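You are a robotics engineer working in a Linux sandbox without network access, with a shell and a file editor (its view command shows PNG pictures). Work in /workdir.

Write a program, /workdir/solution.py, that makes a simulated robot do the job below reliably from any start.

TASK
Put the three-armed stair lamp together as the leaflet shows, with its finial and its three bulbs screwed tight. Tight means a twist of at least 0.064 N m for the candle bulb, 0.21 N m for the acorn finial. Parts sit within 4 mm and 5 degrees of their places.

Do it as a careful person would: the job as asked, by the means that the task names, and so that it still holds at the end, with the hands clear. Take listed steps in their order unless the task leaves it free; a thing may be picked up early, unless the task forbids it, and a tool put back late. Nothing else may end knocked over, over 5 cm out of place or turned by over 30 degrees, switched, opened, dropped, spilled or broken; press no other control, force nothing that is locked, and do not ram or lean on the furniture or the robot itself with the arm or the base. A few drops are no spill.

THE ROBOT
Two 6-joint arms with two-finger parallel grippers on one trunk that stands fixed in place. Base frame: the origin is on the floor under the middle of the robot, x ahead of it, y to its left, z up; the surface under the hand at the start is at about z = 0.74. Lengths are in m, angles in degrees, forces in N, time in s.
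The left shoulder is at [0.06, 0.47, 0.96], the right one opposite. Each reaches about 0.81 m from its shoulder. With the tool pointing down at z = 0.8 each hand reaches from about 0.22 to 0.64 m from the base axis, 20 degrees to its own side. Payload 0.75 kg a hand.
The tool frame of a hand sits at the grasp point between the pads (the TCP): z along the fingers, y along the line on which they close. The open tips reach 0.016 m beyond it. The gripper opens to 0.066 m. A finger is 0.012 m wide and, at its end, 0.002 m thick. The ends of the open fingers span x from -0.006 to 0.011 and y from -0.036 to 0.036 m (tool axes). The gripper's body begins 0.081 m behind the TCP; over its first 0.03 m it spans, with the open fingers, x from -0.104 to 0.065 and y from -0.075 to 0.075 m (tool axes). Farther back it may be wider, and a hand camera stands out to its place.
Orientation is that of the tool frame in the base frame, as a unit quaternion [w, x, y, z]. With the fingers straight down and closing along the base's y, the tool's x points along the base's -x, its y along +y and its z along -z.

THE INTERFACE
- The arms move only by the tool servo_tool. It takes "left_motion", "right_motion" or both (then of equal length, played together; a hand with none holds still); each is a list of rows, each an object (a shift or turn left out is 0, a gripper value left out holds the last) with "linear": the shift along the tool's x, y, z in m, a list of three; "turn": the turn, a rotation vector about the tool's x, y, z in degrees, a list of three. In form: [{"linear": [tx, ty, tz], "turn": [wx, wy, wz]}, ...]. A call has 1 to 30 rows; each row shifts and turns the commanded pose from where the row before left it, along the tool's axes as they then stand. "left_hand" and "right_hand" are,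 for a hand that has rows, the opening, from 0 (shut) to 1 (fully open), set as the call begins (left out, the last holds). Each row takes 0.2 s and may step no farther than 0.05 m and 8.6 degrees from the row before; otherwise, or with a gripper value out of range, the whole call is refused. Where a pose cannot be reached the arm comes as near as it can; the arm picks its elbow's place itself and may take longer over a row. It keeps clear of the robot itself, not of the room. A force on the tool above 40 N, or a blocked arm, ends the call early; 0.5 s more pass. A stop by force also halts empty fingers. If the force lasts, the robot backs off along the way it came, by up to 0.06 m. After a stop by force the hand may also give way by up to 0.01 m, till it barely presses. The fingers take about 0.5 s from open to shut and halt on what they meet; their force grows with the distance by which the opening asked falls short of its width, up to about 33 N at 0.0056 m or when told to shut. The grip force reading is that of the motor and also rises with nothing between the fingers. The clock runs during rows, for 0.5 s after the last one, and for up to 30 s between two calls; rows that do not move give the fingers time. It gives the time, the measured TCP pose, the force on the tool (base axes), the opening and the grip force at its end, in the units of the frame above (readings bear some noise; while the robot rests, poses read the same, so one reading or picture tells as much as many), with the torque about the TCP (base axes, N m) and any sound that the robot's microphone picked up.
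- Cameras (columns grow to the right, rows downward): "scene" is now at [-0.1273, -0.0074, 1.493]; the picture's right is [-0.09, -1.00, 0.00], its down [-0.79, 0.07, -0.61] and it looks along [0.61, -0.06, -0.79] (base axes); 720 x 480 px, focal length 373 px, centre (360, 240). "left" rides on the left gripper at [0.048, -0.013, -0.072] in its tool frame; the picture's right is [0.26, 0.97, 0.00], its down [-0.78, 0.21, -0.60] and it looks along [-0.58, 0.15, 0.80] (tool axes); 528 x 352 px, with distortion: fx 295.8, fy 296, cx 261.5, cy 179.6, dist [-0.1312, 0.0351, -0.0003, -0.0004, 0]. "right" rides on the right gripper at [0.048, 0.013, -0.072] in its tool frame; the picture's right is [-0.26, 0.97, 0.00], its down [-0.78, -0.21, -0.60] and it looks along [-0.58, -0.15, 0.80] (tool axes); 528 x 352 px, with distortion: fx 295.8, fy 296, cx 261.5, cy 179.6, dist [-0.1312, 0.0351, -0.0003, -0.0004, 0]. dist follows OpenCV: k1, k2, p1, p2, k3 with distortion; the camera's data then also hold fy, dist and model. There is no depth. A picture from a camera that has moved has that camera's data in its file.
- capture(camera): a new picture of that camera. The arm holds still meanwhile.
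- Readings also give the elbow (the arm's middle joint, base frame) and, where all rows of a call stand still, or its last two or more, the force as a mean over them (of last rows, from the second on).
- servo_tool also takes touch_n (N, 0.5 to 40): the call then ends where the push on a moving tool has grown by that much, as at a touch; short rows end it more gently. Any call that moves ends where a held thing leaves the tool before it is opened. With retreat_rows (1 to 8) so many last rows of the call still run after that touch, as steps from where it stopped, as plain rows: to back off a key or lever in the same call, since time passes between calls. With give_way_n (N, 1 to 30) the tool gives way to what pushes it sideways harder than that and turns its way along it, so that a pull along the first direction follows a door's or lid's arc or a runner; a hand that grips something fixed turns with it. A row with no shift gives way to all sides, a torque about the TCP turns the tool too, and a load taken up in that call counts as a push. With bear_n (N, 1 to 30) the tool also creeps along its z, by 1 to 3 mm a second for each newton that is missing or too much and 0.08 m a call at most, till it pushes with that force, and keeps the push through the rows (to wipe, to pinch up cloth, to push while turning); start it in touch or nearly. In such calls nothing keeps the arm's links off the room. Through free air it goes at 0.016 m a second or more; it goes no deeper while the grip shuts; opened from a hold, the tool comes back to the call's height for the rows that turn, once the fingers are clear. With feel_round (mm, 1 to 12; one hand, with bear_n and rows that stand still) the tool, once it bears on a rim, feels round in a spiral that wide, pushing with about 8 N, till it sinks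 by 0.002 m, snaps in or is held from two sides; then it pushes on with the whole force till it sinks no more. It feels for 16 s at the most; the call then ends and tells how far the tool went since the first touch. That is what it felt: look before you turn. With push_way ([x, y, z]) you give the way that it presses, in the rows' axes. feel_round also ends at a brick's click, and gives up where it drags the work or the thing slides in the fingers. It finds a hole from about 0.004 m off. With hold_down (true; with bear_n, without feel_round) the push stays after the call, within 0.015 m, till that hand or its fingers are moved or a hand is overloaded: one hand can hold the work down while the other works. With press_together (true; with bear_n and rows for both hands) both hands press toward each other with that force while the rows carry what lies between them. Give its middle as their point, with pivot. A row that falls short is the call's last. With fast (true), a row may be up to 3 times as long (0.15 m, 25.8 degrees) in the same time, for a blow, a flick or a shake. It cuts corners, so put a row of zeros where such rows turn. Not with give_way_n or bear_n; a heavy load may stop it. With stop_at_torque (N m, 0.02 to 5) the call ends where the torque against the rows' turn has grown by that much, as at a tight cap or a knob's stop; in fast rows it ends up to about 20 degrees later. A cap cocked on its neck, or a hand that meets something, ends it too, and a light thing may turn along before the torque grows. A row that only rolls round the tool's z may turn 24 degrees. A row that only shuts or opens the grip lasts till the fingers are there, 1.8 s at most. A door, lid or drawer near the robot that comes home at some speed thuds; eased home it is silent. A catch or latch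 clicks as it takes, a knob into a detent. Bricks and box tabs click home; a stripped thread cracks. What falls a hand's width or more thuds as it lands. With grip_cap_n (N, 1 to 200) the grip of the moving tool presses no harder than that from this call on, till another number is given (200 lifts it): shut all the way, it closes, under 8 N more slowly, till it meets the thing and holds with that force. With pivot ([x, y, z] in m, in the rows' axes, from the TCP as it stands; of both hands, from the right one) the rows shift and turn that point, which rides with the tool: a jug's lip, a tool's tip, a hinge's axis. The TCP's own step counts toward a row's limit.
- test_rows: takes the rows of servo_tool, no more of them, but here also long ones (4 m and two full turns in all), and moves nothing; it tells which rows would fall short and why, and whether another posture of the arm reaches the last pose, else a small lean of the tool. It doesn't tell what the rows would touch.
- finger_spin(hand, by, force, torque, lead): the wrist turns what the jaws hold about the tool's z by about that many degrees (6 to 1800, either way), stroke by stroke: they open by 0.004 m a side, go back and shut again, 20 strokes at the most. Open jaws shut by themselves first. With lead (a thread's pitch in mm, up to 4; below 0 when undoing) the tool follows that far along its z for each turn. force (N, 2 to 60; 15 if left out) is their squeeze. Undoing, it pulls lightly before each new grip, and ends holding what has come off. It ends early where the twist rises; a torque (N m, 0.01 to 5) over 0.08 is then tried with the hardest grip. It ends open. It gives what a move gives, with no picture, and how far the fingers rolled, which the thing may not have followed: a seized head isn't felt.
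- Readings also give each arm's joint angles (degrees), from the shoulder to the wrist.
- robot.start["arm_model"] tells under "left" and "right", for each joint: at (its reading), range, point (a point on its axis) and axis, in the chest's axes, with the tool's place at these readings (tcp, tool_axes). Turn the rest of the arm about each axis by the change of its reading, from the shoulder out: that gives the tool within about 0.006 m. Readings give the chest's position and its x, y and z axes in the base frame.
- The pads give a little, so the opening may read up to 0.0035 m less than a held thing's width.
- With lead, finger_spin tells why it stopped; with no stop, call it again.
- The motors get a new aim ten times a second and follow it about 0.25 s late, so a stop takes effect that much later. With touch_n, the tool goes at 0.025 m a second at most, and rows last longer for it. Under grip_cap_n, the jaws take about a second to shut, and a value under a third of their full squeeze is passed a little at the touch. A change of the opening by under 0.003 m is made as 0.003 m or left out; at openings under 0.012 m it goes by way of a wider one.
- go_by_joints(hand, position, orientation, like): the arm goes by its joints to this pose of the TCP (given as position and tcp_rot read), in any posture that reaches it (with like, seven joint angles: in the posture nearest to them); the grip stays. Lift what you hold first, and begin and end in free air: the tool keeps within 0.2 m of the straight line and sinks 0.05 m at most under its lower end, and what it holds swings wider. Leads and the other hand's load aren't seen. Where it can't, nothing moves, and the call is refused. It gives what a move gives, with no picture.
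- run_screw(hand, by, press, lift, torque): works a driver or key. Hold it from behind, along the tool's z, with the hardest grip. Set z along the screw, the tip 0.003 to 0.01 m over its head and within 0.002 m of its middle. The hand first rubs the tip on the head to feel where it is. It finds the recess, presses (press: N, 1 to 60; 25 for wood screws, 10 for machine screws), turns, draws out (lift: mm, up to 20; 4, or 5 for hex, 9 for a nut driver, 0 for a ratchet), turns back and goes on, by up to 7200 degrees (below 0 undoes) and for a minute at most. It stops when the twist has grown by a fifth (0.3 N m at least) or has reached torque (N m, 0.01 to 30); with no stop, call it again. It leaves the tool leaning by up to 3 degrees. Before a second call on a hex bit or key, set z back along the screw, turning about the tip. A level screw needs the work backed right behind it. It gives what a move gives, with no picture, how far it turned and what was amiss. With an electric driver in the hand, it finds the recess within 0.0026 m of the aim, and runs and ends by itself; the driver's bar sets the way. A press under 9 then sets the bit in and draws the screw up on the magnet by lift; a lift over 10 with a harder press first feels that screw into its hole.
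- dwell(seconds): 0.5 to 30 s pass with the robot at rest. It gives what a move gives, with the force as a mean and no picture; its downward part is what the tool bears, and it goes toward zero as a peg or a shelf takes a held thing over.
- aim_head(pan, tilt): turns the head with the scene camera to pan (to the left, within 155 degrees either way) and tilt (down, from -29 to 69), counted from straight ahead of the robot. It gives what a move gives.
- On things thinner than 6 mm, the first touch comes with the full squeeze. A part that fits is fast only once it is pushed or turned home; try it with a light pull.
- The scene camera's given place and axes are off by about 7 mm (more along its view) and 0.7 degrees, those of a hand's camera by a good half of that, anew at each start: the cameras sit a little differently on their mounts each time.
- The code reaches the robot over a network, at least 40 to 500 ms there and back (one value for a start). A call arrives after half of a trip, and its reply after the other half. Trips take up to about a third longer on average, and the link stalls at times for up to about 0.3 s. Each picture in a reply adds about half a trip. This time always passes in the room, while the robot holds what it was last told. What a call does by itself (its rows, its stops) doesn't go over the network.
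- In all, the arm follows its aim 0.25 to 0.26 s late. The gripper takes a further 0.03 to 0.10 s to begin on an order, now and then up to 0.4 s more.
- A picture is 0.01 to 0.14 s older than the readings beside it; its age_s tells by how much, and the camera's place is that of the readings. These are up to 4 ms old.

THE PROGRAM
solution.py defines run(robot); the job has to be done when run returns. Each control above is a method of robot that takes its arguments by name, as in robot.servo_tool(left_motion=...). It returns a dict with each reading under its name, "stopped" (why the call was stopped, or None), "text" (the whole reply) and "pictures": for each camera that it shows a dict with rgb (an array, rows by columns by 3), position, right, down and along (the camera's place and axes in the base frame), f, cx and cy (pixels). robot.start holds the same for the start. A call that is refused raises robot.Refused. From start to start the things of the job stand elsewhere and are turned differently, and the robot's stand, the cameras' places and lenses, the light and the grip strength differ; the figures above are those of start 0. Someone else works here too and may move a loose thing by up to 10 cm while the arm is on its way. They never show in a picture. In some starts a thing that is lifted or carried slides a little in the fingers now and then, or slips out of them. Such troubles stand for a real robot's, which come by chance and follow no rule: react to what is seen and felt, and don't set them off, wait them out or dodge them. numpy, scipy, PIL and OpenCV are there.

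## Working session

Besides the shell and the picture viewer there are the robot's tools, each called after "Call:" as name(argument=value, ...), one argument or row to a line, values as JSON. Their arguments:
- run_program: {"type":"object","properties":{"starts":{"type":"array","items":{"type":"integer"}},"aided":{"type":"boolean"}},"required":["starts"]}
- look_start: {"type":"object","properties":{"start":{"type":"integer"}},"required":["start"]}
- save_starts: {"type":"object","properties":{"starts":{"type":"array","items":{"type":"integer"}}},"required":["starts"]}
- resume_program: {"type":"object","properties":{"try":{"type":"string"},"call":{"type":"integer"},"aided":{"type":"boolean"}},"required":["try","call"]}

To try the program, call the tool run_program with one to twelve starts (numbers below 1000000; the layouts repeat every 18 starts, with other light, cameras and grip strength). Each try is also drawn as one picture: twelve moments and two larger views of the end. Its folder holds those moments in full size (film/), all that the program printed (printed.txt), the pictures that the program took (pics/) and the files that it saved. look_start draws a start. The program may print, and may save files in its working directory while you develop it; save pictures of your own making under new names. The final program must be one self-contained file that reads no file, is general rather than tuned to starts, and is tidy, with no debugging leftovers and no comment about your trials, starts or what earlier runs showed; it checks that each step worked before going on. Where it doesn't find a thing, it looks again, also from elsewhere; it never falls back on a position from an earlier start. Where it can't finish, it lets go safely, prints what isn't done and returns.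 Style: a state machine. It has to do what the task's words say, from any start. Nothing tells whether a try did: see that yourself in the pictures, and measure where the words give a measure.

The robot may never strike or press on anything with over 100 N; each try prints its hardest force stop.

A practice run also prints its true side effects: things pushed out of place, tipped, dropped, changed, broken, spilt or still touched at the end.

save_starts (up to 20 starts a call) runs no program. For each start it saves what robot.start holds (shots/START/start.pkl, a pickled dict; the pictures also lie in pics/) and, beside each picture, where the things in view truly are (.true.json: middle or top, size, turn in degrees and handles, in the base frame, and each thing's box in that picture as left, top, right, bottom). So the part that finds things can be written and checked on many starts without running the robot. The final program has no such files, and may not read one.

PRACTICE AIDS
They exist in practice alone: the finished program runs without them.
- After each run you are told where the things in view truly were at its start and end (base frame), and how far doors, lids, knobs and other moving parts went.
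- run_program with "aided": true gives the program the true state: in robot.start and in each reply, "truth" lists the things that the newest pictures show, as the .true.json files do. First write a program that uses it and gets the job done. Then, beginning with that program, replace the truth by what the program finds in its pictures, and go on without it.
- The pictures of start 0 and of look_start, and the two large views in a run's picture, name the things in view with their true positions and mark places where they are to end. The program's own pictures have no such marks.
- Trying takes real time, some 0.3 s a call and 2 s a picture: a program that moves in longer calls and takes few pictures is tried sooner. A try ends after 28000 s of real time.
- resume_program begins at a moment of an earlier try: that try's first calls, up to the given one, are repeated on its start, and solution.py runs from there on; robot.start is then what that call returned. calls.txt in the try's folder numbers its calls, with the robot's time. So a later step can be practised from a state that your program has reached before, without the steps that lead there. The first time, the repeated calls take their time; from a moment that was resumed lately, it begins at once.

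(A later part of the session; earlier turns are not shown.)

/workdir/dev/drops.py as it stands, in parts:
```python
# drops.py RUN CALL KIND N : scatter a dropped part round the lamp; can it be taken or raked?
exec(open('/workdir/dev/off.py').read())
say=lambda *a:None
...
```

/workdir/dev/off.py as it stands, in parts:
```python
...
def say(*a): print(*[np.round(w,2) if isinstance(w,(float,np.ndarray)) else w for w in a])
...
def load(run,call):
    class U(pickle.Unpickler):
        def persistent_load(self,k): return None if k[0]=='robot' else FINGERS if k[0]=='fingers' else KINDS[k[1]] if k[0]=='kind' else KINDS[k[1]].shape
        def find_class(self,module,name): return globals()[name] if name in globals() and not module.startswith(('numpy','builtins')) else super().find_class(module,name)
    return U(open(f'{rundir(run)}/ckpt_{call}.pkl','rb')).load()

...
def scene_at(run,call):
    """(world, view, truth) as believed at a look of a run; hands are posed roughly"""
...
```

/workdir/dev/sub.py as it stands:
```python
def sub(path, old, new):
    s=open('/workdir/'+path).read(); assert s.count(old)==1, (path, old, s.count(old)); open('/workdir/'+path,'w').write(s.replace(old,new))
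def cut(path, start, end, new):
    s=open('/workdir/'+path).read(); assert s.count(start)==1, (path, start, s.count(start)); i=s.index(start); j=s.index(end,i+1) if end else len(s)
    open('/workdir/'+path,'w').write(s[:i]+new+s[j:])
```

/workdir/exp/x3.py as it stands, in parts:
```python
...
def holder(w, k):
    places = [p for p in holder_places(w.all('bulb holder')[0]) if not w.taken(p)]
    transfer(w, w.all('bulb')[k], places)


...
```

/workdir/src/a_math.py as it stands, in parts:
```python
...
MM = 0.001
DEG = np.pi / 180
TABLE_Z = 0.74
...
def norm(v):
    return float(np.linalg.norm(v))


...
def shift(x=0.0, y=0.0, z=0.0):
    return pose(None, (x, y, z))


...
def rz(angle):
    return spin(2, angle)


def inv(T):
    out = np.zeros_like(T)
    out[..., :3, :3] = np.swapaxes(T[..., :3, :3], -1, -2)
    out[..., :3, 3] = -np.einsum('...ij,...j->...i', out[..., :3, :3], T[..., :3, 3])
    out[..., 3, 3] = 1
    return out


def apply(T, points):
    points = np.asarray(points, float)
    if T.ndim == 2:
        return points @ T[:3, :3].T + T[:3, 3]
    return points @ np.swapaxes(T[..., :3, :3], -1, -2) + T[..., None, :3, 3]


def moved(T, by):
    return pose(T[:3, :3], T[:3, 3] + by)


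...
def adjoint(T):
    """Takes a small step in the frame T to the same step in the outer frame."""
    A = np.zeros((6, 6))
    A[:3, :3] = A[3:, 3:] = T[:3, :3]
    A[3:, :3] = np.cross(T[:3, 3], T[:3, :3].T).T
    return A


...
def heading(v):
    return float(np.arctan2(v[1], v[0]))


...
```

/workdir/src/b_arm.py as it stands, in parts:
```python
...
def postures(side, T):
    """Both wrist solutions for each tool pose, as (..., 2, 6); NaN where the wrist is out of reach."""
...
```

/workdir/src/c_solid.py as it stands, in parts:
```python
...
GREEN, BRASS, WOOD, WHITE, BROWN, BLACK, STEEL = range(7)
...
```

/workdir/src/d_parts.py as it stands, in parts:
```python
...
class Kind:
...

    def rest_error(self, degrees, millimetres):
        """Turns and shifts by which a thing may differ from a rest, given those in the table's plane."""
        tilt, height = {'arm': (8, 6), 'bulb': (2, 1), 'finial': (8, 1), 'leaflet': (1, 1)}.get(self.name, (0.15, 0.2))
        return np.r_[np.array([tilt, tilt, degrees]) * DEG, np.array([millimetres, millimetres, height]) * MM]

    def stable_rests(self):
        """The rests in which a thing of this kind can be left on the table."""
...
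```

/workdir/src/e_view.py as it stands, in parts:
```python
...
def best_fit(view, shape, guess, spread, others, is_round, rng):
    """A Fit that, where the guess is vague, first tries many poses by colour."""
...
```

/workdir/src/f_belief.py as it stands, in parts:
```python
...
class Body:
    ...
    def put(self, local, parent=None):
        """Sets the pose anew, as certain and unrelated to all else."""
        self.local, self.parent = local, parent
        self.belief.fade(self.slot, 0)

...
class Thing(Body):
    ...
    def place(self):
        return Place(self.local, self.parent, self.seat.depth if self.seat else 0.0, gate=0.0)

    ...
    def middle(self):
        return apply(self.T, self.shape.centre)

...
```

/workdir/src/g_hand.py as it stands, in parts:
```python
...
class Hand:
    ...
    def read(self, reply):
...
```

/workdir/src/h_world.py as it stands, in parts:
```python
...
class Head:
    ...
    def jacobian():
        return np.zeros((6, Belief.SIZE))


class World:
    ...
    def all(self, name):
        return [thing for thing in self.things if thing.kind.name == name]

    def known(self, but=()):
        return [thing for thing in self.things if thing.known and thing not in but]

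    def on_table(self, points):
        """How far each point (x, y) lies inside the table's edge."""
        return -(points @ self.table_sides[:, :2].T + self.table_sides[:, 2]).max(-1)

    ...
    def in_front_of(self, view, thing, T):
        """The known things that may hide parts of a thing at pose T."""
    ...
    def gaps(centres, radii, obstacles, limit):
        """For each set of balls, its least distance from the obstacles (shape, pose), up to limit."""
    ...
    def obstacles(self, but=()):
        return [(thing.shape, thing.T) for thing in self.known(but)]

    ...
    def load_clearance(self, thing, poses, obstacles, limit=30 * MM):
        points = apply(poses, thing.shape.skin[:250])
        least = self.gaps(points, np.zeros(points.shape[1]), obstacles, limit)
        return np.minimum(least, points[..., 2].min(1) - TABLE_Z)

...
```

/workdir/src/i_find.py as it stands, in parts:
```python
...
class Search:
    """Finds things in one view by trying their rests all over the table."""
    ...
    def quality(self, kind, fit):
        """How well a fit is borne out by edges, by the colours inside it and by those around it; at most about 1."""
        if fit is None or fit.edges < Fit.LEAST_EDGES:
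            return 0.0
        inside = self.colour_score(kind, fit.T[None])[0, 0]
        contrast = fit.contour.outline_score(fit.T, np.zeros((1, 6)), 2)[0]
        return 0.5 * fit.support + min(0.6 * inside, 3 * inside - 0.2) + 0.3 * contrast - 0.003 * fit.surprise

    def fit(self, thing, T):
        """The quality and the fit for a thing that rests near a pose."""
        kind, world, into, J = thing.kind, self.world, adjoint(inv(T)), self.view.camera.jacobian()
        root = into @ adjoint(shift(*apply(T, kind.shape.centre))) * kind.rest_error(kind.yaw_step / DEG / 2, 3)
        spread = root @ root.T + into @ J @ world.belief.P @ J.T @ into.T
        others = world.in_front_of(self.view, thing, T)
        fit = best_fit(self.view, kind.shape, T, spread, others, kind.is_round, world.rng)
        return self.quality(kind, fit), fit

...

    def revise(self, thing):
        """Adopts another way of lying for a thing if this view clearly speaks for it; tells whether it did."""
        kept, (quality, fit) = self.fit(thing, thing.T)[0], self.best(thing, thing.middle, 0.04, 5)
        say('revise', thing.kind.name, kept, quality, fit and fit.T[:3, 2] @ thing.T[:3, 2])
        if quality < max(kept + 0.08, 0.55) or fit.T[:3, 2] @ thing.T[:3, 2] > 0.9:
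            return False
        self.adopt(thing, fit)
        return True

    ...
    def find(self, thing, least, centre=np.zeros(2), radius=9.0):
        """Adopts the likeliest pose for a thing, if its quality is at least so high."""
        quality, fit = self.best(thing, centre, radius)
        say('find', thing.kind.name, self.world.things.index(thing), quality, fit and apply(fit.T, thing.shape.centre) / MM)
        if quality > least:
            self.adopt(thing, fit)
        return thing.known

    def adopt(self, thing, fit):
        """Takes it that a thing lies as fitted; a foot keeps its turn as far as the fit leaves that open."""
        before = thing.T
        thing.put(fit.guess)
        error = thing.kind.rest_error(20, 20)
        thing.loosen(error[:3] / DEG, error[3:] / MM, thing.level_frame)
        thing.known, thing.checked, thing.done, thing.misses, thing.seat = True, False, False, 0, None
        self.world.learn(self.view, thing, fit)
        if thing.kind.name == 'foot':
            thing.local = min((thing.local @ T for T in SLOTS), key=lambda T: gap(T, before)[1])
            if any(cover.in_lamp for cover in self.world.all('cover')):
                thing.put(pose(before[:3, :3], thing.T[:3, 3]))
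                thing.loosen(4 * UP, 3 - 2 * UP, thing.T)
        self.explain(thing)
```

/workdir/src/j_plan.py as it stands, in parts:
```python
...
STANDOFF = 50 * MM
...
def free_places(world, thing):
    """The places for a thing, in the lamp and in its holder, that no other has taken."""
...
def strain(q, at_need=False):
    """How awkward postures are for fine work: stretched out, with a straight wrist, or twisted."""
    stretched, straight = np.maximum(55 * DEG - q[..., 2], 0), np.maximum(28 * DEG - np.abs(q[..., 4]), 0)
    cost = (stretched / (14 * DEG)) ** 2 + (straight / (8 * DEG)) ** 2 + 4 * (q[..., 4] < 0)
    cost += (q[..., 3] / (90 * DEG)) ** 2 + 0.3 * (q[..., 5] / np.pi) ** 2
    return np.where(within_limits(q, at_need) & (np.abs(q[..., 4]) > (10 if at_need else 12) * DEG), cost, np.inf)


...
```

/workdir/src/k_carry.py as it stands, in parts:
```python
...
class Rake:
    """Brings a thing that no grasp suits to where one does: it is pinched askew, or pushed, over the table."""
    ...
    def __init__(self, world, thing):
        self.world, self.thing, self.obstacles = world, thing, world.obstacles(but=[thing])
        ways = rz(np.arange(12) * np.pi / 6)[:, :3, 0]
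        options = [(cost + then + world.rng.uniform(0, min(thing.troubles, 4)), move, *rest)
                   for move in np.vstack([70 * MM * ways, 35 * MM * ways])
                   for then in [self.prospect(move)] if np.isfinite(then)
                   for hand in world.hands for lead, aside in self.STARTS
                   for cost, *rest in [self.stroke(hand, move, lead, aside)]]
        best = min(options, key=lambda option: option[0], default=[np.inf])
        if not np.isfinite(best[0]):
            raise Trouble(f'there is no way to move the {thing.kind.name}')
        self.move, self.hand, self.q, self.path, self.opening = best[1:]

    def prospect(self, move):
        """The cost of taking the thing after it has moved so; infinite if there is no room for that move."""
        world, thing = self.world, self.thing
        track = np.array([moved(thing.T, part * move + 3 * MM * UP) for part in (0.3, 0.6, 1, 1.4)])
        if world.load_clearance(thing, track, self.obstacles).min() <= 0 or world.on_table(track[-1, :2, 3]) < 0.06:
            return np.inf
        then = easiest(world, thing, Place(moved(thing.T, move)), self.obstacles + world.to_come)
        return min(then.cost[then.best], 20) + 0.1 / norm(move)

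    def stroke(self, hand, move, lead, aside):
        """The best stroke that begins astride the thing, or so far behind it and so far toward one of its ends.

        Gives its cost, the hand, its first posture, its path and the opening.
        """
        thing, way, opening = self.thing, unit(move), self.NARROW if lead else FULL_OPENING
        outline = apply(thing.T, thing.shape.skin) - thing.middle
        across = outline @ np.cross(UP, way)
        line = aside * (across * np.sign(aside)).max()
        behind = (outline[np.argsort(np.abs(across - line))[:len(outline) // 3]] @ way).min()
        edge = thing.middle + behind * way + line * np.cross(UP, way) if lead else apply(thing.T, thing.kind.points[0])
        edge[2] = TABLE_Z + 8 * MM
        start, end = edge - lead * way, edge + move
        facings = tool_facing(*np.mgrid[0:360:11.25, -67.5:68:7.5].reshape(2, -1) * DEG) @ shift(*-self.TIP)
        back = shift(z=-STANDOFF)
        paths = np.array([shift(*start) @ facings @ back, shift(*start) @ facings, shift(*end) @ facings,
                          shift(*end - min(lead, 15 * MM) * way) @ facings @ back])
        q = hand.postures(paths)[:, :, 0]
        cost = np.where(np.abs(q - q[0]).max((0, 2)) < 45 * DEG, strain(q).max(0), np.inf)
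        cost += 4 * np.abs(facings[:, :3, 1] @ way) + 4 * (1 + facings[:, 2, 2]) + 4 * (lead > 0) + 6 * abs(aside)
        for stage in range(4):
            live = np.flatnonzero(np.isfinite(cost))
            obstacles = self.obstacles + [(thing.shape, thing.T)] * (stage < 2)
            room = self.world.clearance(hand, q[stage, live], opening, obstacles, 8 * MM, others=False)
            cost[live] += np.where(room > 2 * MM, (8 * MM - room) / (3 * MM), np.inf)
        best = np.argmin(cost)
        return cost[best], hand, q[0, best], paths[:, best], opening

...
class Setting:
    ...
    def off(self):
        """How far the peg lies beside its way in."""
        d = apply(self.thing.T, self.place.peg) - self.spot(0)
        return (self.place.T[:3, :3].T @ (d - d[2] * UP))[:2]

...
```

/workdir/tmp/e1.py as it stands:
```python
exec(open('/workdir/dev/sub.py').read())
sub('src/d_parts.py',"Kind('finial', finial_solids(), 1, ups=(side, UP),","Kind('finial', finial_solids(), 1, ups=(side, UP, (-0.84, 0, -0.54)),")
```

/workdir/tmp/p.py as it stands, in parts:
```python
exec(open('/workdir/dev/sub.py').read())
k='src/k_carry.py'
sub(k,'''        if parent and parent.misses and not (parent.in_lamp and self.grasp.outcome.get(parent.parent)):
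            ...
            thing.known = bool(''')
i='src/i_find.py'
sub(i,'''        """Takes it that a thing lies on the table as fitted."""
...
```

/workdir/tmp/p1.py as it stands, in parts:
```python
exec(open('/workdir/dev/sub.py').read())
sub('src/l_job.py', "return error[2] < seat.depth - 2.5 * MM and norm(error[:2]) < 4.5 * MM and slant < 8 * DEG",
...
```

```bash
cd /workdir && cat > tmp/t1.py <<'E'
exec(open('/workdir/dev/off.py').read())
job=load('031_start105',828); w=job.world
t=[x for x in w.all('bulb') if not x.in_lamp][0]
print([(o.kind.name,(o.middle/MM).round().tolist()) for o in w.known()])
print(w.table_sides[np.argsort(w.table_sides[:,:2]@[0.25,0.15]+w.table_sides[:,2])[-1]], w.on_table(np.array([0.25,0.15])))
for x,y,hd in ((276,184,-152),(263,154,34),(257,21,-70),(253,208,152)):
    T=t.kind.rests[0]; T=rz(hd*DEG-heading(T[:3,2]))@T; T=moved(T,np.r_[np.array([x,y])*MM-apply(T,t.shape.centre)[:2],TABLE_Z]); t.put(T)
    R=Rake.__new__(Rake); R.world,R.thing,R.obstacles=w,t,w.obstacles(but=[t])
    ways=rz(np.arange(12)*np.pi/6)[:,:3,0]
    print(x,y,'prospect',[round(R.prospect(m),0) for m in 35*MM*ways])
    print('   stroke',[round(min(R.stroke(h,m,*s)[0] for h in w.hands for s in R.STARTS),0) for m in 35*MM*ways])
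E
python3 tmp/t1.py | sed 's/np.float64//g'
```

```text
[('leaflet', [656.0, 79.0, 873.0]), ('arm holder', [446.0, 342.0, 757.0]), ('bulb holder', [391.0, -201.0, 750.0]), ('foot', [315.0, 91.0, 834.0]), ('shade', [481.0, -139.0, 780.0]), ('shade', [625.0, -353.0, 780.0]), ('shade', [268.0, -308.0, 780.0]), ('arm', [378.0, 52.0, 826.0]), ('arm', [249.0, 58.0, 825.0]), ('arm', [319.0, 165.0, 824.0]), ('cover', [315.0, 91.0, 842.0]), ('bulb', [453.0, -47.0, 753.0]), ('bulb', [218.0, 42.0, 880.0]), ('bulb', [407.0, 34.0, 881.0]), ('column', [314.0, 91.0, 885.0]), ('finial', [315.0, 91.0, 934.0])]
[-1.   -0.    0.22] 0.02778604594976497
276 184 prospect [23.0, 23.0, 23.0, 23.0, 23.0, inf, inf, inf, 23.0, inf, inf, inf]
   stroke [(inf), (inf), (inf), (inf), (inf), (inf), (inf), (inf), (inf), (inf), (inf), (inf)]
263 154 prospect [inf, inf, inf, inf, inf, inf, inf, inf, inf, inf, inf, inf]
   stroke [(inf), (inf), (inf), (inf), (inf), (inf), (inf), (inf), (inf), (inf), (inf), (inf)]
257 21 prospect [inf, inf, inf, inf, inf, inf, inf, inf, inf, inf, inf, (4.0)]
   stroke [(inf), (18.0), (inf), (9.0), (7.0), (9.0), (16.0), (17.0), (inf), (inf), (inf), (inf)]
253 208 prospect [23.0, 23.0, 23.0, 23.0, inf, inf, inf, inf, inf, inf, inf, 23.0]
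   stroke [(inf), (inf), (inf), (inf), (inf), (inf), (inf), (inf), (inf), (inf), (inf), (inf)]
```

```bash
cd /workdir && python3 - <<'E'
exec(open('/workdir/dev/sub.py').read())
sub('src/k_carry.py',"""        if world.load_clearance(thing, track, self.obstacles).min() <= 0 or world.on_table(track[-1, :2, 3]) < 0.06:
            return np.inf
""","""        nears_edge = world.on_table((thing.middle + 1.4 * move)[:2]) < min(0.06, world.on_table(thing.middle[:2]) - MM)
        if nears_edge or world.load_clearance(thing, track, self.obstacles).min() <= 0:
            return np.inf
""")
sub('src/k_carry.py',"""        back = shift(z=-STANDOFF)
        paths = np.array([shift(*start) @ facings @ back, shift(*start) @ facings, shift(*end) @ facings,
                          shift(*end - min(lead, 15 * MM) * way) @ facings @ back])
        q = hand.postures(paths)[:, :, 0]
        cost = np.where(np.abs(q - q[0]).max((0, 2)) < 45 * DEG, strain(q).max(0), np.inf)
""","""        drawn = shift(z=20 * MM) @ facings @ shift(z=-25 * MM)
        paths = np.array([shift(*start) @ drawn, shift(*start) @ facings, shift(*end) @ facings,
                          shift(*end - min(lead, 15 * MM) * way) @ drawn])
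        q = hand.postures(paths)[:, :, 0]
        cost = np.where(np.abs(q - q[0]).max((0, 2)) < 45 * DEG, strain(q, True).max(0), np.inf)
""")
E
python3 tmp/t1.py | sed 's/np.float64//g' | tail -8; grep -n "JOINT_LOW\|def within_limits" -A2 src/b_arm.py | head -20
```

```text
276 184 prospect [23.0, 23.0, 23.0, 23.0, inf, inf, inf, inf, inf, inf, inf, inf]
   stroke [(inf), (inf), (inf), (inf), (inf), (inf), (inf), (inf), (inf), (inf), (inf), (inf)]
263 154 prospect [inf, 23.0, 23.0, 23.0, inf, inf, inf, inf, inf, inf, inf, inf]
   stroke [(inf), (inf), (inf), (inf), (inf), (inf), (inf), (inf), (inf), (inf), (inf), (inf)]
257 21 prospect [inf, inf, inf, inf, inf, inf, inf, inf, inf, (6.0), (4.0), (4.0)]
   stroke [(inf), (18.0), (inf), (9.0), (7.0), (9.0), (16.0), (17.0), (inf), (inf), (inf), (inf)]
253 208 prospect [23.0, 23.0, 23.0, 23.0, inf, inf, inf, inf, inf, inf, inf, 23.0]
   stroke [(inf), (inf), (inf), (inf), (inf), (inf), (17.0), (inf), (inf), (17.0), (17.0), (inf)]
6:JOINT_LOW = np.array([-168, -98, 22, -165, -99, -168]) * DEG
7-JOINT_HIGH = np.array([168, 69, 172, 165, 120, 168]) * DEG
8-JOINT_SPARE = np.array([4, 0, 3, 6, 3, 5]) * DEG
--
58:def within_limits(q, at_need=False):
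59:    return np.all((q > JOINT_LOW - at_need * JOINT_SPARE) & (q < JOINT_HIGH + at_need * JOINT_SPARE), -1)
60-
61-
```

```bash
cd /workdir && sed -n 30,64p src/b_arm.py && python3 - <<'E'
exec(open('/workdir/dev/sub.py').read())
sub('src/k_carry.py',"""        q = hand.postures(paths)[:, :, 0]
        cost = np.where(np.abs(q - q[0]).max((0, 2)) < 45 * DEG, strain(q, True).max(0), np.inf)
""","""        q = hand.postures(paths)
        cost = np.where(np.abs(q - q[0]).max((0, 3)) < 45 * DEG, strain(q, True).max(0), np.inf)
        q, cost = q[:, np.arange(len(facings)), np.argmin(cost, 1)], cost.min(1)
""")
E
python3 tmp/t1.py | sed 's/np.float64//g' | tail -8;  python3 dev/drops.py 031_start105 1072 shade 60 & python3 dev/drops.py 031_start105 828 bulb 60; wait
```

```text
    frames = links(side, q)
    axes = np.array([f[:3, 1] if j in (1, 2, 4) else -side * f[:3, 2] for j, f in enumerate(frames)])
    return np.hstack([axes, np.cross([f[:3, 3] for f in frames], axes)]).T


def postures(side, T):
    """Both wrist solutions for each tool pose, as (..., 2, 6); NaN where the wrist is out of reach."""
    d = T[..., :3, 3] - WRIST_TO_TCP * T[..., :3, 2] - shoulder(side)
    span, upper = np.linalg.norm(d, axis=-1), np.hypot(UPPER_ARM, ELBOW_OFFSET)
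    azimuth, slope = np.arctan2(d[..., 1], d[..., 0]), np.arccos(d[..., 2] / span)
    with np.errstate(invalid='ignore'):
        above = np.arccos((upper ** 2 + span ** 2 - FOREARM ** 2) / (2 * upper * span))
        below = np.arccos((FOREARM ** 2 + span ** 2 - upper ** 2) / (2 * FOREARM * span))
    lift = slope - above - np.arctan2(ELBOW_OFFSET, UPPER_ARM)
    M = inv(rz(azimuth) @ ry(slope + below)) @ T
    roll, twirl = np.arctan2(M[..., 1, 2], M[..., 0, 2]), np.arctan2(M[..., 2, 1], -M[..., 2, 0])
    bend = np.arccos(np.clip(M[..., 2, 2], -1, 1))
    return np.stack([np.stack([-side * azimuth, lift, slope + below - lift, wrap(flip - side * roll),
                               sign * bend, wrap(flip - side * twirl)], -1)
                     for flip, sign in ((0, 1), (np.pi, -1))], -2)


def nearest(options, q):
    """Of some postures, the one that is nearest to q."""
    found = q + wrap(options - q)
    return found[np.argmin(np.nan_to_num(np.abs(found - q).sum(1), nan=99))]


def within_limits(q, at_need=False):
    return np.all((q > JOINT_LOW - at_need * JOINT_SPARE) & (q < JOINT_HIGH + at_need * JOINT_SPARE), -1)


def tool_facing(yaw, pitch=0.0, roll=0.0):
    """Tool orientation with its camera looking toward yaw and its fingers swung up that way by pitch."""
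    return rz(yaw) @ ry(-np.asarray(pitch)) @ TOOL_DOWN @ rz(roll)
276 184 prospect [23.0, 23.0, 23.0, 23.0, inf, inf, inf, inf, inf, inf, inf, inf]
   stroke [(inf), (inf), (inf), (inf), (inf), (inf), (inf), (inf), (inf), (inf), (inf), (23.0)]
263 154 prospect [inf, 23.0, 23.0, 23.0, inf, inf, inf, inf, inf, inf, inf, inf]
   stroke [(inf), (inf), (inf), (inf), (inf), (inf), (inf), (inf), (inf), (inf), (inf), (inf)]
257 21 prospect [inf, inf, inf, inf, inf, inf, inf, inf, inf, (6.0), (4.0), (4.0)]
   stroke [(inf), (18.0), (inf), (9.0), (7.0), (9.0), (16.0), (17.0), (inf), (inf), (inf), (inf)]
253 208 prospect [23.0, 23.0, 23.0, 23.0, inf, inf, inf, inf, inf, inf, inf, 23.0]
   stroke [(inf), (inf), (inf), (inf), (inf), (inf), (17.0), (inf), (inf), (17.0), (17.0), (inf)]
shade {'G': 46, 'rG': 9, 'X': 4, 'rX': 1} rake time 3.4 [('X', 101, 113, [276.0, 185.0], -152), ('X', 92, 116, [275.0, 173.0], -165), ('rX', 141, 111, [265.0, 187.0], -175), ('X', 146, 113, [259.0, 226.0], 130), ('X', 107, 118, [266.0, 186.0], -102)]
bulb {'G': 36, 'rX': 1, 'rG': 18, 'X': 5} rake time 3.8 [('rX', 165, 112, [253.0, 208.0], 152), ('X', 92, 230, [257.0, 21.0], -70), ('X', 101, 113, [276.0, 184.0], -152), ('X', 82, 130, [263.0, 154.0], 34), ('X', 90, 88, [319.0, 180.0], 178), ('X', 90, 127, [261.0, 163.0], -164)]
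```

```bash
cd /workdir && sed -n 1,94p src/f_belief.py | grep -n "def covariance" -A14; grep -n "^class Fit" -A22 src/e_view.py; grep -n "^def best_fit" -A32 src/e_view.py
```

```text
75:    def covariance(self, degrees, millimetres, frame):
76-        """The covariance, in its own frame, of turns and shifts of these sizes along a frame's axes."""
77-        root = adjoint(inv(self.T) @ frame) * np.r_[np.ones(3) * degrees * DEG, np.ones(3) * millimetres * MM]
78-        return root @ root.T
79-
80-    def loosen(self, degrees, millimetres, frame):
81-        self.belief.P[self.slot, self.slot] += self.covariance(degrees, millimetres, frame)
82-
83-    def put(self, local, parent=None):
84-        """Sets the pose anew, as certain and unrelated to all else."""
85-        self.local, self.parent = local, parent
86-        self.belief.fade(self.slot, 0)
87-
88-    def pass_to(self, parent):
89-        """Changes the parent; the pose and what is known about it stay."""
208:class Fit:
209-    """The pose near a guess at which a shape's edges best meet those of a picture.
210-
211-    The guess has the covariance spread, in the shape's frame. The picture alone says: rows @ step = values.
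212-    """
213-
214-    LEAST_EDGES = 12
215-
216-    def __init__(self, view, shape, guess, spread, others, is_round=False, begin=None):
217-        self.view, self.shape, self.guess, self.is_round = view, shape, guess, is_round
218-        self.step = np.zeros(6) if begin is None else begin
219-        self.support, self.edges, self.surprise = 0.0, 0, 0.0
220-        firmness = np.linalg.inv(spread + 1e-12 * np.eye(6))
221-        reach = None
222-        for _ in range(3):
223-            self.contour = Contour(view, shape, self.T, others)
224-            if len(self.contour) < self.LEAST_EDGES:
225-                return
226-            reach = reach or np.clip(2.5 * self.contour.doubt(self.T, spread), 3, 8)
227-            before = view.pixels(apply(self.T, self.contour.point))
228-            for _ in range(3):
229-                self.contour.search(self.T, reach)
230-                for _ in range(2):
285:def best_fit(view, shape, guess, spread, others, is_round, rng):
286-    """A Fit that, where the guess is vague, first tries many poses by colour."""
287-    contour = Contour(view, shape, guess, others)
288-    if len(contour) < Fit.LEAST_EDGES:
289-        return None
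290-    doubt = contour.doubt(guess, spread)
291-    beginnings = [np.zeros(6)]
292-    if doubt > 2.5:
293-        root = np.linalg.cholesky(spread + 1e-12 * np.eye(6))
294-        flow = contour.flow(guess)[::1 + len(contour) // 20]
295-        draws = 1.2 * rng.standard_normal((int(min(4000, 100 * doubt)), 6))
296-        score = contour.outline_score(guess, draws @ root.T, np.clip(doubt / 3, 2, 4)) - 0.004 * np.sum(draws ** 2, 1)
297-        for _ in range(3):
298-            best = draws[np.argmax(score)]
299-            score[np.linalg.norm(flow @ root @ (draws - best).T, axis=1).mean(0) < 5] = -1
300-            for size in (min(0.5, 4 / doubt), min(0.3, 2 / doubt)):
301-                near = np.vstack([best, best + size * rng.standard_normal((200, 6))])
302-                best = near[np.argmax(contour.outline_score(guess, near @ root.T, 2) - 0.004 * np.sum(near ** 2, 1))]
303-            beginnings.append(root @ best)
304-    fits = [Fit(view, shape, guess, spread, others, is_round, begin) for begin in beginnings]
305-    return max(fits, key=lambda fit: fit.support * min(1, fit.edges / len(contour) + 0.2) - 0.004 * fit.surprise)
```

```bash
cd /workdir && python3 - <<'E'
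exec(open('/workdir/dev/sub.py').read())
cut('src/i_find.py','    def fit(self, thing, T):','    def revise(self, thing):','''    def fit(self, thing, T, propped=False):
        """The quality and the fit for a thing that rests near a pose, on the table or, less surely, on a holder."""
        kind, world, into, J = thing.kind, self.world, adjoint(inv(T)), self.view.camera.jacobian()
        error = kind.rest_error(kind.yaw_step / DEG / 2, 3, propped)
        root = into @ adjoint(shift(*apply(T, kind.shape.centre))) * error
        spread = root @ root.T + into @ J @ world.belief.P @ J.T @ into.T
        others = world.in_front_of(self.view, thing, T)
        fit = best_fit(self.view, kind.shape, T, spread, others, kind.is_round, world.rng)
        if fit:
            fit.propped = propped
        return self.quality(kind, fit) - 0.05 * propped, fit

    def on_top(self, kind, T):
        """If a pose reaches into a holder, the one nearer to the camera that lies on top of it; else None."""
        holders = [(thing.shape, thing.T) for thing in self.world.known() if thing.kind.material == WOOD]
        ray = self.view.T[:3, 3] - apply(T, kind.shape.centre)
        poses = np.array([moved(T, lift * ray / ray[2]) for lift in np.arange(0, 40, 3) * MM])
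        points = apply(poses, kind.shape.skin[:250])
        first = np.argmax(self.world.gaps(points, np.zeros(points.shape[1]), holders, 5 * MM) > -3 * MM)
        return poses[first] if first and kind.is_round else None

    def best(self, thing, centre=np.zeros(2), radius=9.0, count=8):
        """The quality and the fit of the likeliest pose for a thing."""
        kind, world = thing.kind, self.world
        likely = [T for T in [thing.T] + [place.T for place in free_places(world, thing)]
                  if norm(T[:2, 3] - centre[:2]) < radius and T[2, 3] > TABLE_Z - 5 * MM]
        mirages = [spot for name, spot in world.mirages if name == kind.name and self.view.camera is world.eye]
        guesses = self.guesses(kind, centre, radius, count)
        trials = [(T, False) for T in guesses + likely] + [(self.on_top(kind, T), True) for T in guesses]
        fits = [self.fit(thing, T, propped) for T, propped in trials
                if T is not None and all(norm(apply(T, kind.shape.centre) - spot) > 0.025 for spot in mirages)]
        return max(fits, key=lambda pair: pair[0], default=(0.0, None))

''')
sub('src/i_find.py',"error = thing.kind.rest_error(20, 20)","error = thing.kind.rest_error(20, 20, fit.propped)")
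sub('src/i_find.py',"say('find', thing.kind.name, self.world.things.index(thing), quality, fit and","say('find', thing.kind.name, self.world.things.index(thing), quality, fit and fit.propped, fit and")
sub('src/e_view.py',"self.support, self.edges, self.surprise = 0.0, 0, 0.0","self.support, self.edges, self.surprise, self.propped = 0.0, 0, 0.0, False")
sub('src/d_parts.py',"def rest_error(self, degrees, millimetres):","def rest_error(self, degrees, millimetres, propped):")
sub('src/d_parts.py',"""(1, 1)}.get(self.name, (0.15, 0.2))
""","""(1, 1)}.get(self.name, (0.15, 0.2))
        if propped:
            tilt, height, millimetres = 10, 6, millimetres + 3
""")
E
grep -n "rest_error" src/*.py dev/*.py | cut -c1-120
cat > tmp/t1.py <<'E'
exec(open('/workdir/dev/off.py').read())
for call in (1002,1004,1039,1044):
    w,v,truth=scene_at('031_start105',call); t=w.things[6]; t.known=False
    t0=time.time(); s=Search(w,v); q,fit=s.best(t,np.array([0.37,-0.13]),0.08)
    print(call,round(q,2),fit.propped,apply(fit.T,t.shape.centre)/MM,fit.T[:3,2],round(time.time()-t0,1))
E
python3 tmp/t1.py
```

```text
src/d_parts.py:149:    def rest_error(self, degrees, millimetres, propped):
src/i_find.py:72:        error = kind.rest_error(kind.yaw_step / DEG / 2, 3, propped)
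src/i_find.py:133:        error = thing.kind.rest_error(20, 20, fit.propped)
1002 1.01 True [ 377.98 -129.97  787.56] [ 0.98 -0.18  0.02] 1.5
1004 0.88 True [ 377.83 -130.47  786.65] [ 0.98 -0.18  0.03] 2.0
1039 1.06 False [ 389.47 -133.37  769.68] [ 0.99 -0.15  0.07] 1.3
1044 0.69 True [ 377.48 -130.17  786.77] [ 0.98 -0.18  0.05] 1.9
```

```bash
cd /workdir && python3 dev/brief.py 031_start113 | cut -c1-420 | head -24; for s in 110 111 112 107 109; do python3 dev/brief.py 031_start$s | grep '!!' | cut -c1-260; done
```

```text
== 031_start113 1430
54 site [350. 140.] cost 15.31 False ['arm', 'cover']
54 cover 10 r p30 y60 c0.31 ->None(525,-65) c0.3 relT  lean 0/0
84 site [350. 140.] cost 9.83 False ['arm']
84 arm 7 l p-30 y255 c0.3 ->None(680,503) c0.35 relT  lean 56/57
114 site [350. 140.] cost 7.34 False []
114 foot 3 l p-30 y180 c0.51 relT  lean 0/0
138 site [349.81 142.59] cost 2.14 True []
138 arm 8 l p25 y180 c0.58 ->foot(444,198) c1.56 relT [-2.83 2.88 13.44] lean 2/2
170 arm 8 l p20 y180 c0.72 push [0.74 -0.87 0.97]
185 arm 9 l p20 y180 c1.03 ->foot(255,196) c2.26 relT [-3.26 -0.71 13.91] lean 3/2
216 arm 9 l p20 y180 c0.6 push [3.8 -2.34 1.74]
231 arm 7 l p-25 y0 c5.0 ->foot(351,34) c6.38 !!251 no room to set the arm in as it is held ->foot(351,34) c6.36 !!255 no room to set the arm in as it is held !!257 the arm cannot be set down as it is held !!259 the arm cannot be set down as it is held ->None(475,70) c3.91 relF  lean 0/57
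279 arm 7 l p-68 y285 c1.18 ->None(364,608) c3.11 relT  lean 56/57
307 arm 7 l p-25 y0 c5.8 ->foot(351,34) c5.84 !!372 the arm does not find its way in ->foot(350,34) c4.54 !!429 the arm does not find its way in !!431 the arm cannot be set down as it is held !!433 the arm cannot be set down as it is held ->None(475,70) c2.62 relF  lean 1/57
454 arm 7 l p-75 y285 c1.41 ->None(528,607) c1.8 relT  lean 56/57
482 arm 7 l p25 y180 c4.93 ->foot(350,34) c3.28 !!551 the arm does not find its way in ->foot(350,34) c4.78 relT [0.22 1.8 14.23] lean 3/2
599 arm 7 r p-30 y0 c1.38 push [1.24 1.87 -3.93]
622 cover 10 r p38 y90 c0.93 ->foot(349,144) c1.5 relT [0.08 -0.25 1.59] lean 0/0
686 column 14 l p0 y345 c0.0 ->foot(350,144) c0.0 relT [0.37 -0.52 2.12] lean 1/0
726 finial 15 l p-68 y180 c2.72 ->foot(351,147) c1.89 relT [1.36 -0.02 10. ] lean 1/0
758 finial 15 l p0 y60 c0.19
839 bulb 11 r p-68 y180 c1.06 ->arm(256,201) c3.72 relT [-0.67 0.28 9.25] lean 1/0
125 foot 3 l p30 y300 c0.34 !!145 the left hand was stopped: stopped in row 9 (left hand): the h
792 bulb 13 r p60 y0 c1.88 !!804 the right hand has run into something
114 arm 9 l p25 y180 c0.39 ->foot(227,136) c1.28 !!131 no free way for the left hand ->foot(227,136) c2.07 relF [-1.4 1.82 12.35] lean 1/2
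120 foot 3 l p30 y345 c0.36 !!137 the left hand was stopped: stopped in row 7 (left hand): the h
372 cover 10 l p-15 y345 c0.15 ->foot(397,158) c0.41 relT [1.57 -0.12 3.84] lean 2/0 !!413 the cover does not seem to sit in its place
148 foot 3 l p30 y285 c0.33 !!162 the left hand was stopped: stopped in row 8 (left hand): the h
824 shade 6 r p0 y45 c0.01 !!828 the shade is not where it was
861 shade 4 r p-15 y225 c0.29 ->arm(252,-50) c0.06 relT [1.99 0.45 3.27] lean 12/12 !!915 the shade does not seem to sit in its place
```

```bash
cd /workdir && python3 dev/lg.py 031_start113 240 345 | cut -c1-200 | grep -v STATE | head -70; head -3 dev/e4.py dev/e5.py dev/e6.py dev/aims.py | cut -c1-160
```

```text
243 settled [ 0.1   0.34 -0.35  1.02 -1.16  2.21]
244 grip 15.3 15.6
246 in hand [ 5.99 -0.32 -0.01  1.98 -3.79  1.79] sag [ 0.1   1.76  0.5  -0.61 -0.12  0.25]
246 put arm on foot [350.92  33.81 857.35] cost 6.38 [ 57.39  42.31  69.77 -14.81  87.21 -26.47]
251   seen [-0.88 -1.89 43.7 ] virtual [ 0.19 -1.84 44.96] tilt [-0.4   0.22  0.17] F [-0.39  0.7  -0.2 ] e 0.5
251 TROUBLE no room to set the arm in as it is held
253 put arm on foot [350.89  33.72 857.35] cost 6.36 [ 57.45  42.33  69.72 -14.89  87.22 -26.56]
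255   seen [-0.82  0.15 45.26] virtual [-0.18 -0.16 45.27] tilt [-0.05 -0.03 -0.21] F [ 0.8   0.09 -0.6 ] e 0.2
255 TROUBLE no room to set the arm in as it is held
257 TROUBLE the arm cannot be set down as it is held
259 TROUBLE the arm cannot be set down as it is held
261 put arm on None [475.4   70.   803.87] cost 3.91 [  45.04   59.11   50.83  -23.39   51.01 -121.61]
263   seen [-1.65 -1.   39.92] virtual [-0.77 -0.53 39.58] tilt [-0.05  0.39  0.17] F [ 4.6 -4.5 -1.2] e 1.0
265   seen [-0.69 -1.12 13.73] virtual [ 0.06 -0.31 13.54] tilt [-0.19 -0.06 -0.22] F [ 0.6 -0.6  0.6] e 0.2
268   hover [ 1.08 -0.7   3.95] virtual [ 1.08 -0.7   3.95] tilt [-0.48 -0.42 -0.43] F [-1.2  1.3 -0.6] e 0.2
269   pressed [-0.95  0.84  0.09] virtual [ 0.   -0.   -3.01] tilt [-0.57 -0.41 -0.27] F [ 3.7 -5.2  1.5] e 1.1
270   seen [-1.84  0.09  0.49] virtual [-0.16 -0.13 -2.94] tilt [-0.49 -0.3  -0.29] F [ 3.7 -5.2  1.5] e 1.1
275 released False None 0.36 [([0.521, 0.049, 0.759], -171.0, 57, [0.716, 0.803])]
279 find arm 7 0.88 [518.59  47.35 758.72]
279 take arm 7 left pitch -67.5 yaw 285.0 cost 1.18 [ 48.51  55.1   56.76  -7.21  50.17 161.6 ]
286 settled [-0.34 -0.06 -0.17 -0.28 -0.28  0.29]
287 grip 19.0 21.2
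289 in hand [-0.36  0.28 -0.14  0.33 -0.25 -0.8 ] sag [ 0.05  1.53  0.94 -0.07 -0.25  0.09]
289 put arm on None [364.5  607.58 779.2 ] cost 3.11 [-19.64  27.49 111.54  -7.69  54.5  -48.47]
294   seen [-1.12  0.4  39.3 ] virtual [  0.28 -32.12  22.8 ] tilt [ 0.46  0.02 -0.  ] F [ 0.76 -0.1  -0.55] e 0.1
296   seen [-0.66  0.01 14.31] virtual [ -0.1  -11.89   7.78] tilt [ 0.39  0.33 -0.06] F [-0.18  0.   -0.86] e 0.3
299   hover [-0.26  0.2   5.26] virtual [-0.05 -4.11  3.3 ] tilt [0.37 0.31 0.11] F [ 0.54 -1.18  0.37] e 0.3
300   pressed [ 0.83 -0.2  -0.81] virtual [-0.07  1.43 -0.99] tilt [0.7  0.68 0.57] F [-2.15 -0.39  2.57] e 0.5
301   seen [ 1.08  0.14 -0.37] virtual [-0.02  1.47 -1.06] tilt [0.46 0.73 0.3 ] F [-2.15 -0.39  2.57] e 0.5
306 released True None 56.5 [([0.365, 0.566, 0.759], 46.0, 57, [0.716, 0.803])]
307 take arm 7 left pitch -25.0 yaw 0.0 cost 5.8 [-45.24  35.36 127.74  50.08  60.38 -53.72]
314 settled [-0.22 -0.32 -0.19 -0.46  0.17 -0.2 ]
315 grip 15.6 15.6
317 in hand [ 6.    0.32  0.02 -0.41 -3.52 -0.77] sag [-0.07  1.23  0.34 -0.17 -0.23 -0.22]
317 put arm on foot [350.66  33.97 857.36] cost 5.84 [ 57.43  42.16  69.44 -14.49  87.02 -26.62]
322   seen [-0.2  -0.58 44.97] virtual [ 0.27 -0.98 45.13] tilt [-0.18  0.13 -0.04] F [ 0.11  0.6  -0.1 ] e 0.4
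324   seen [ 2.54 -2.26 31.52] virtual [ 3.15 -2.26 30.59] tilt [-8.56 -8.9   0.17] F [ 5.03  2.85 -1.9 ] e 0.7
327   hover [ 3.34 -3.02 24.25] virtual [ 3.36 -3.04 24.24] tilt [-8.41 -9.49  0.1 ] F [ 2.22  1.88 -1.6 ] e 0.3
328   pressed [ 2.87 -3.08 18.86] virtual [ 3.03 -3.01 17.33] tilt [-8.2  -9.77 -0.05] F [2.83 2.17 5.4 ] e 1.5
329   borne [ 0.56 -0.57 18.17] virtual [-6.81  5.38 15.85] tilt [-9.23 -9.12 -0.51] F [ 6.81  1.04 -2.8 ] e 1.6
330   borne [-6.74  8.96 20.57] virtual [-8.45  7.29 15.17] tilt [-8.68 -8.85  0.96] F [2.92 1.67 6.7 ] e 2.0
331   borne [-13.37  17.87  21.16] virtual [-8.32  7.17 10.27] tilt [0.5  0.21 0.91] F [-4.18  1.03 11.6 ] e 2.9
334   seen [-13.63  16.53  37.64] virtual [-12.66  16.22  37.16] tilt [0.16 0.24 1.15] F [ 0.89 -0.7  -3.3 ] e 0.9
336   seen [ 2.88 -3.08 33.77] virtual [ 3.78 -3.37 33.46] tilt [-7.13 -7.06 -0.29] F [ 4.82  2.26 -1.3 ] e 0.6
339   hover [ 3.03 -2.73 24.75] virtual [ 3.05 -2.75 24.74] tilt [-6.87 -7.7  -0.41] F [ 2.21  1.88 -2.1 ] e 0.4
340   pressed [ 3.22 -2.9  19.12] virtual [ 3.03 -3.   17.32] tilt [-6.55 -8.17 -0.28] F [-0.19  1.1   5.6 ] e 1.4
341   borne [ 0.57 -0.29 18.68] virtual [-6.76  5.35 16.15] tilt [-7.04 -7.57 -0.26] F [ 5.91  1.86 -1.9 ] e 1.0
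342   borne [-7.14 10.9  20.42] virtual [-8.4   7.51 15.7 ] tilt [-6.36 -7.39  1.01] F [4.94 3.55 9.7 ] e 3.0
343   borne [-14.77  20.15  21.02] virtual [-8.69  8.97 10.  ] tilt [0.41 0.3  0.99] F [-4.79  0.73  8.6 ] e 2.5
==> dev/e4.py <==
# e4.py RUN a b KIND: believed minus true middle of a thing, and of the foot, at each hand look
exec(open('/workdir/dev/off.py').read())
run,a,b,kind=sys.argv[1],int(sys.argv[2]),int(sys.argv[3]),sys.argv[4]

==> dev/e5.py <==
# e5.py RUN a b: true shade middle minus true bulb middle / believed, at each hand look
exec(open('/workdir/dev/off.py').read())
run,a,b=sys.argv[1],int(sys.argv[2]),int(sys.argv[3])

==> dev/e6.py <==
# e6.py 'RUN*': shade entries: true relative position at the look after the first press, vs. outcome
exec(open('/workdir/dev/off.py').read())
import glob,re

==> dev/aims.py <==
# aims.py RUN a b : joint readings against the aims
exec(open('/workdir/dev/off.py').read())
def aims_of(L):
```

```bash
cd /workdir && python3 dev/lg.py 031_start110 790 812 -c | cut -c1-250 | head -50; python3 dev/lg.py 031_start110 132 150 | cut -c1-200 | head -30
```

```text
790 > servo_tool left rows3 {'left_hand': 0.7424242424242424, 'grip_cap_n': 200} t1544 p[256.1 127.8 884.3] F[ 0.  -0.5 -1.2] M[-0.03 -0.05  0.03] w48.7 g0 
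791 > servo_tool left rows3 {'left_hand': 0.7424242424242424, 'grip_cap_n': 200} t1546 p[256.  127.8 884.4] F[ 0.6 -0.7 -0.4] M[ 0.   -0.02  0.01] w48.7 g0 
792 > servo_tool left rows6 {} t1548 p[255.5 129.4 933.9] F[ 0.2 -0.2 -2.9] M[ 0.   -0.02  0.01] w48.7 g0 
792 STATE choose_job
792 STATE take
792 take bulb 13 right pitch 60.0 yaw 0.0 cost 1.88 [40.01 44.49 85.1   1.67 75.67 -5.1 ]
793 > go_by_joints left rows0 {} t1551 p[ 342.5  290.3 1009. ] F[ 2.5 -1.3  1.2] M[ 0.   -0.02  0.03] w48.7 g0 
794 > go_by_joints left rows0 {} t1553 p[ 322.   445.9 1059.7] F[ 2.3 -0.9  1.3] M[-0.02 -0.04  0.04] w48.7 g0 
795 > servo_tool right rows3 {'right_hand': 0.7424242424242424, 'grip_cap_n': 200} t1554 p[ 319.6 -447.9 1058.7] F[-0.9  0.1  0.1] M[-0.02  0.01  0.  ] w49.0 g0 
796 > go_by_joints right rows0 {} t1556 p[ 398.2 -326.3  968.3] F[-2.4  0.4 -1. ] M[ 0.04 -0.03 -0.03] w49.0 g0 
797 > go_by_joints right rows0 {} t1558 p[ 376.8 -193.1  805.6] F[-2.9 -1.7  1.4] M[-0.04 -0.02 -0.02] w49.0 g0 
798 > capture right
798 revise bulb 1.02 1.02 1.0
799 > servo_tool right rows3 {} t1561 p[ 370.7 -201.1  783.8] F[0.8 0.1 1.1] M[ 0.    0.02 -0.05] w49.0 g0 
800 > capture right
801 > servo_tool right rows6 {} t1564 p[ 361.7 -209.2  761.9] F[-0.4  0.8  4.3] M[ 0.33  0.1  -0.03] w49.0 g0 
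802 > servo_tool right rows3 {} t1565 p[ 363.4 -209.1  762.1] F[-3.  -2.9  3.8] M[0.32 0.04 0.  ] w49.0 g0 
803 > servo_tool right rows3 {} t1567 p[ 362.6 -209.   761.8] F[1.9 0.8 7. ] M[0.73 0.12 0.05] w49.0 g0 
804 > servo_tool right rows3 {} t1568 p[ 362.6 -208.8  761.5] F[ 2.  -0.8  9.6] M[1.02 0.2  0.07] w49.0 g0 
804 TROUBLE the right hand has run into something
804 STATE recover
805 > dwell right rows0 {'seconds': 0.5} t1570 p[ 362.6 -208.7  761.4] F[ 1.4 -0.2  8.7] M[0.89 0.17 0.04] w49.0 g0 
806 > servo_tool right rows3 {'right_hand': 0.7424242424242424, 'grip_cap_n': 200} t1571 p[ 362.5 -208.7  761.4] F[ 1.8 -0.4  9.1] M[0.82 0.14 0.08] w49.0 g0 
807 > servo_tool right rows7 {} t1573 p[ 377.3 -195.8  802. ] F[ 0.5 -0.9 -2.4] M[ 0.01 -0.05 -0.01] w49.0 g0 
807 STATE choose_job
807 STATE take
807 take bulb 13 right pitch 67.5 yaw 0.0 cost 1.18 [39.8  39.59 92.72  1.95 65.5  -5.29]
808 > servo_tool right rows3 {'right_hand': 0.7424242424242424, 'grip_cap_n': 200} t1576 p[ 377.4 -195.1  802.4] F[ 0.2 -0.3 -2.1] M[ 0.   -0.08 -0.04] w49.0 g0 
809 > go_by_joints right rows0 {} t1577 p[ 372.7 -198.8  808.9] F[ 3.   3.  -1.7] M[-0.04  0.01 -0.02] w49.0 g0 
810 > capture right
810 revise bulb 1.01 1.01 1.0
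811 > servo_tool right rows3 {} t1580 p[ 368.4 -206.8  785.6] F[-0.6  0.4  1.2] M[-0.02  0.   -0.06] w49.0 g0 
812 > capture right
137 settled [-0.41  0.22  0.02  0.69  0.74  0.63]
138 grip 7.8 7.6
138 STATE slide_foot
138 drag [-146.83   20.06   -0.  ] 30.8 [ 5.1 -3.8  0.6]
140 drag [-122.64    6.18   -0.  ] 33.31 [10.  -5.3  0.3]
142 drag [-93.51  -0.61  -0.  ] 35.83 [ 9.4 -3.5 -0.3]
144 drag [-59.53  -1.18  -0.  ] 38.64 [ 8.6 -1.3  0.3]
145 TROUBLE the left hand was stopped: stopped in row 9 (left hand): the held thing left the tool; the commanded pose is now the measured one
145 STATE recover
148 STATE choose_job
148 STATE inspect
```

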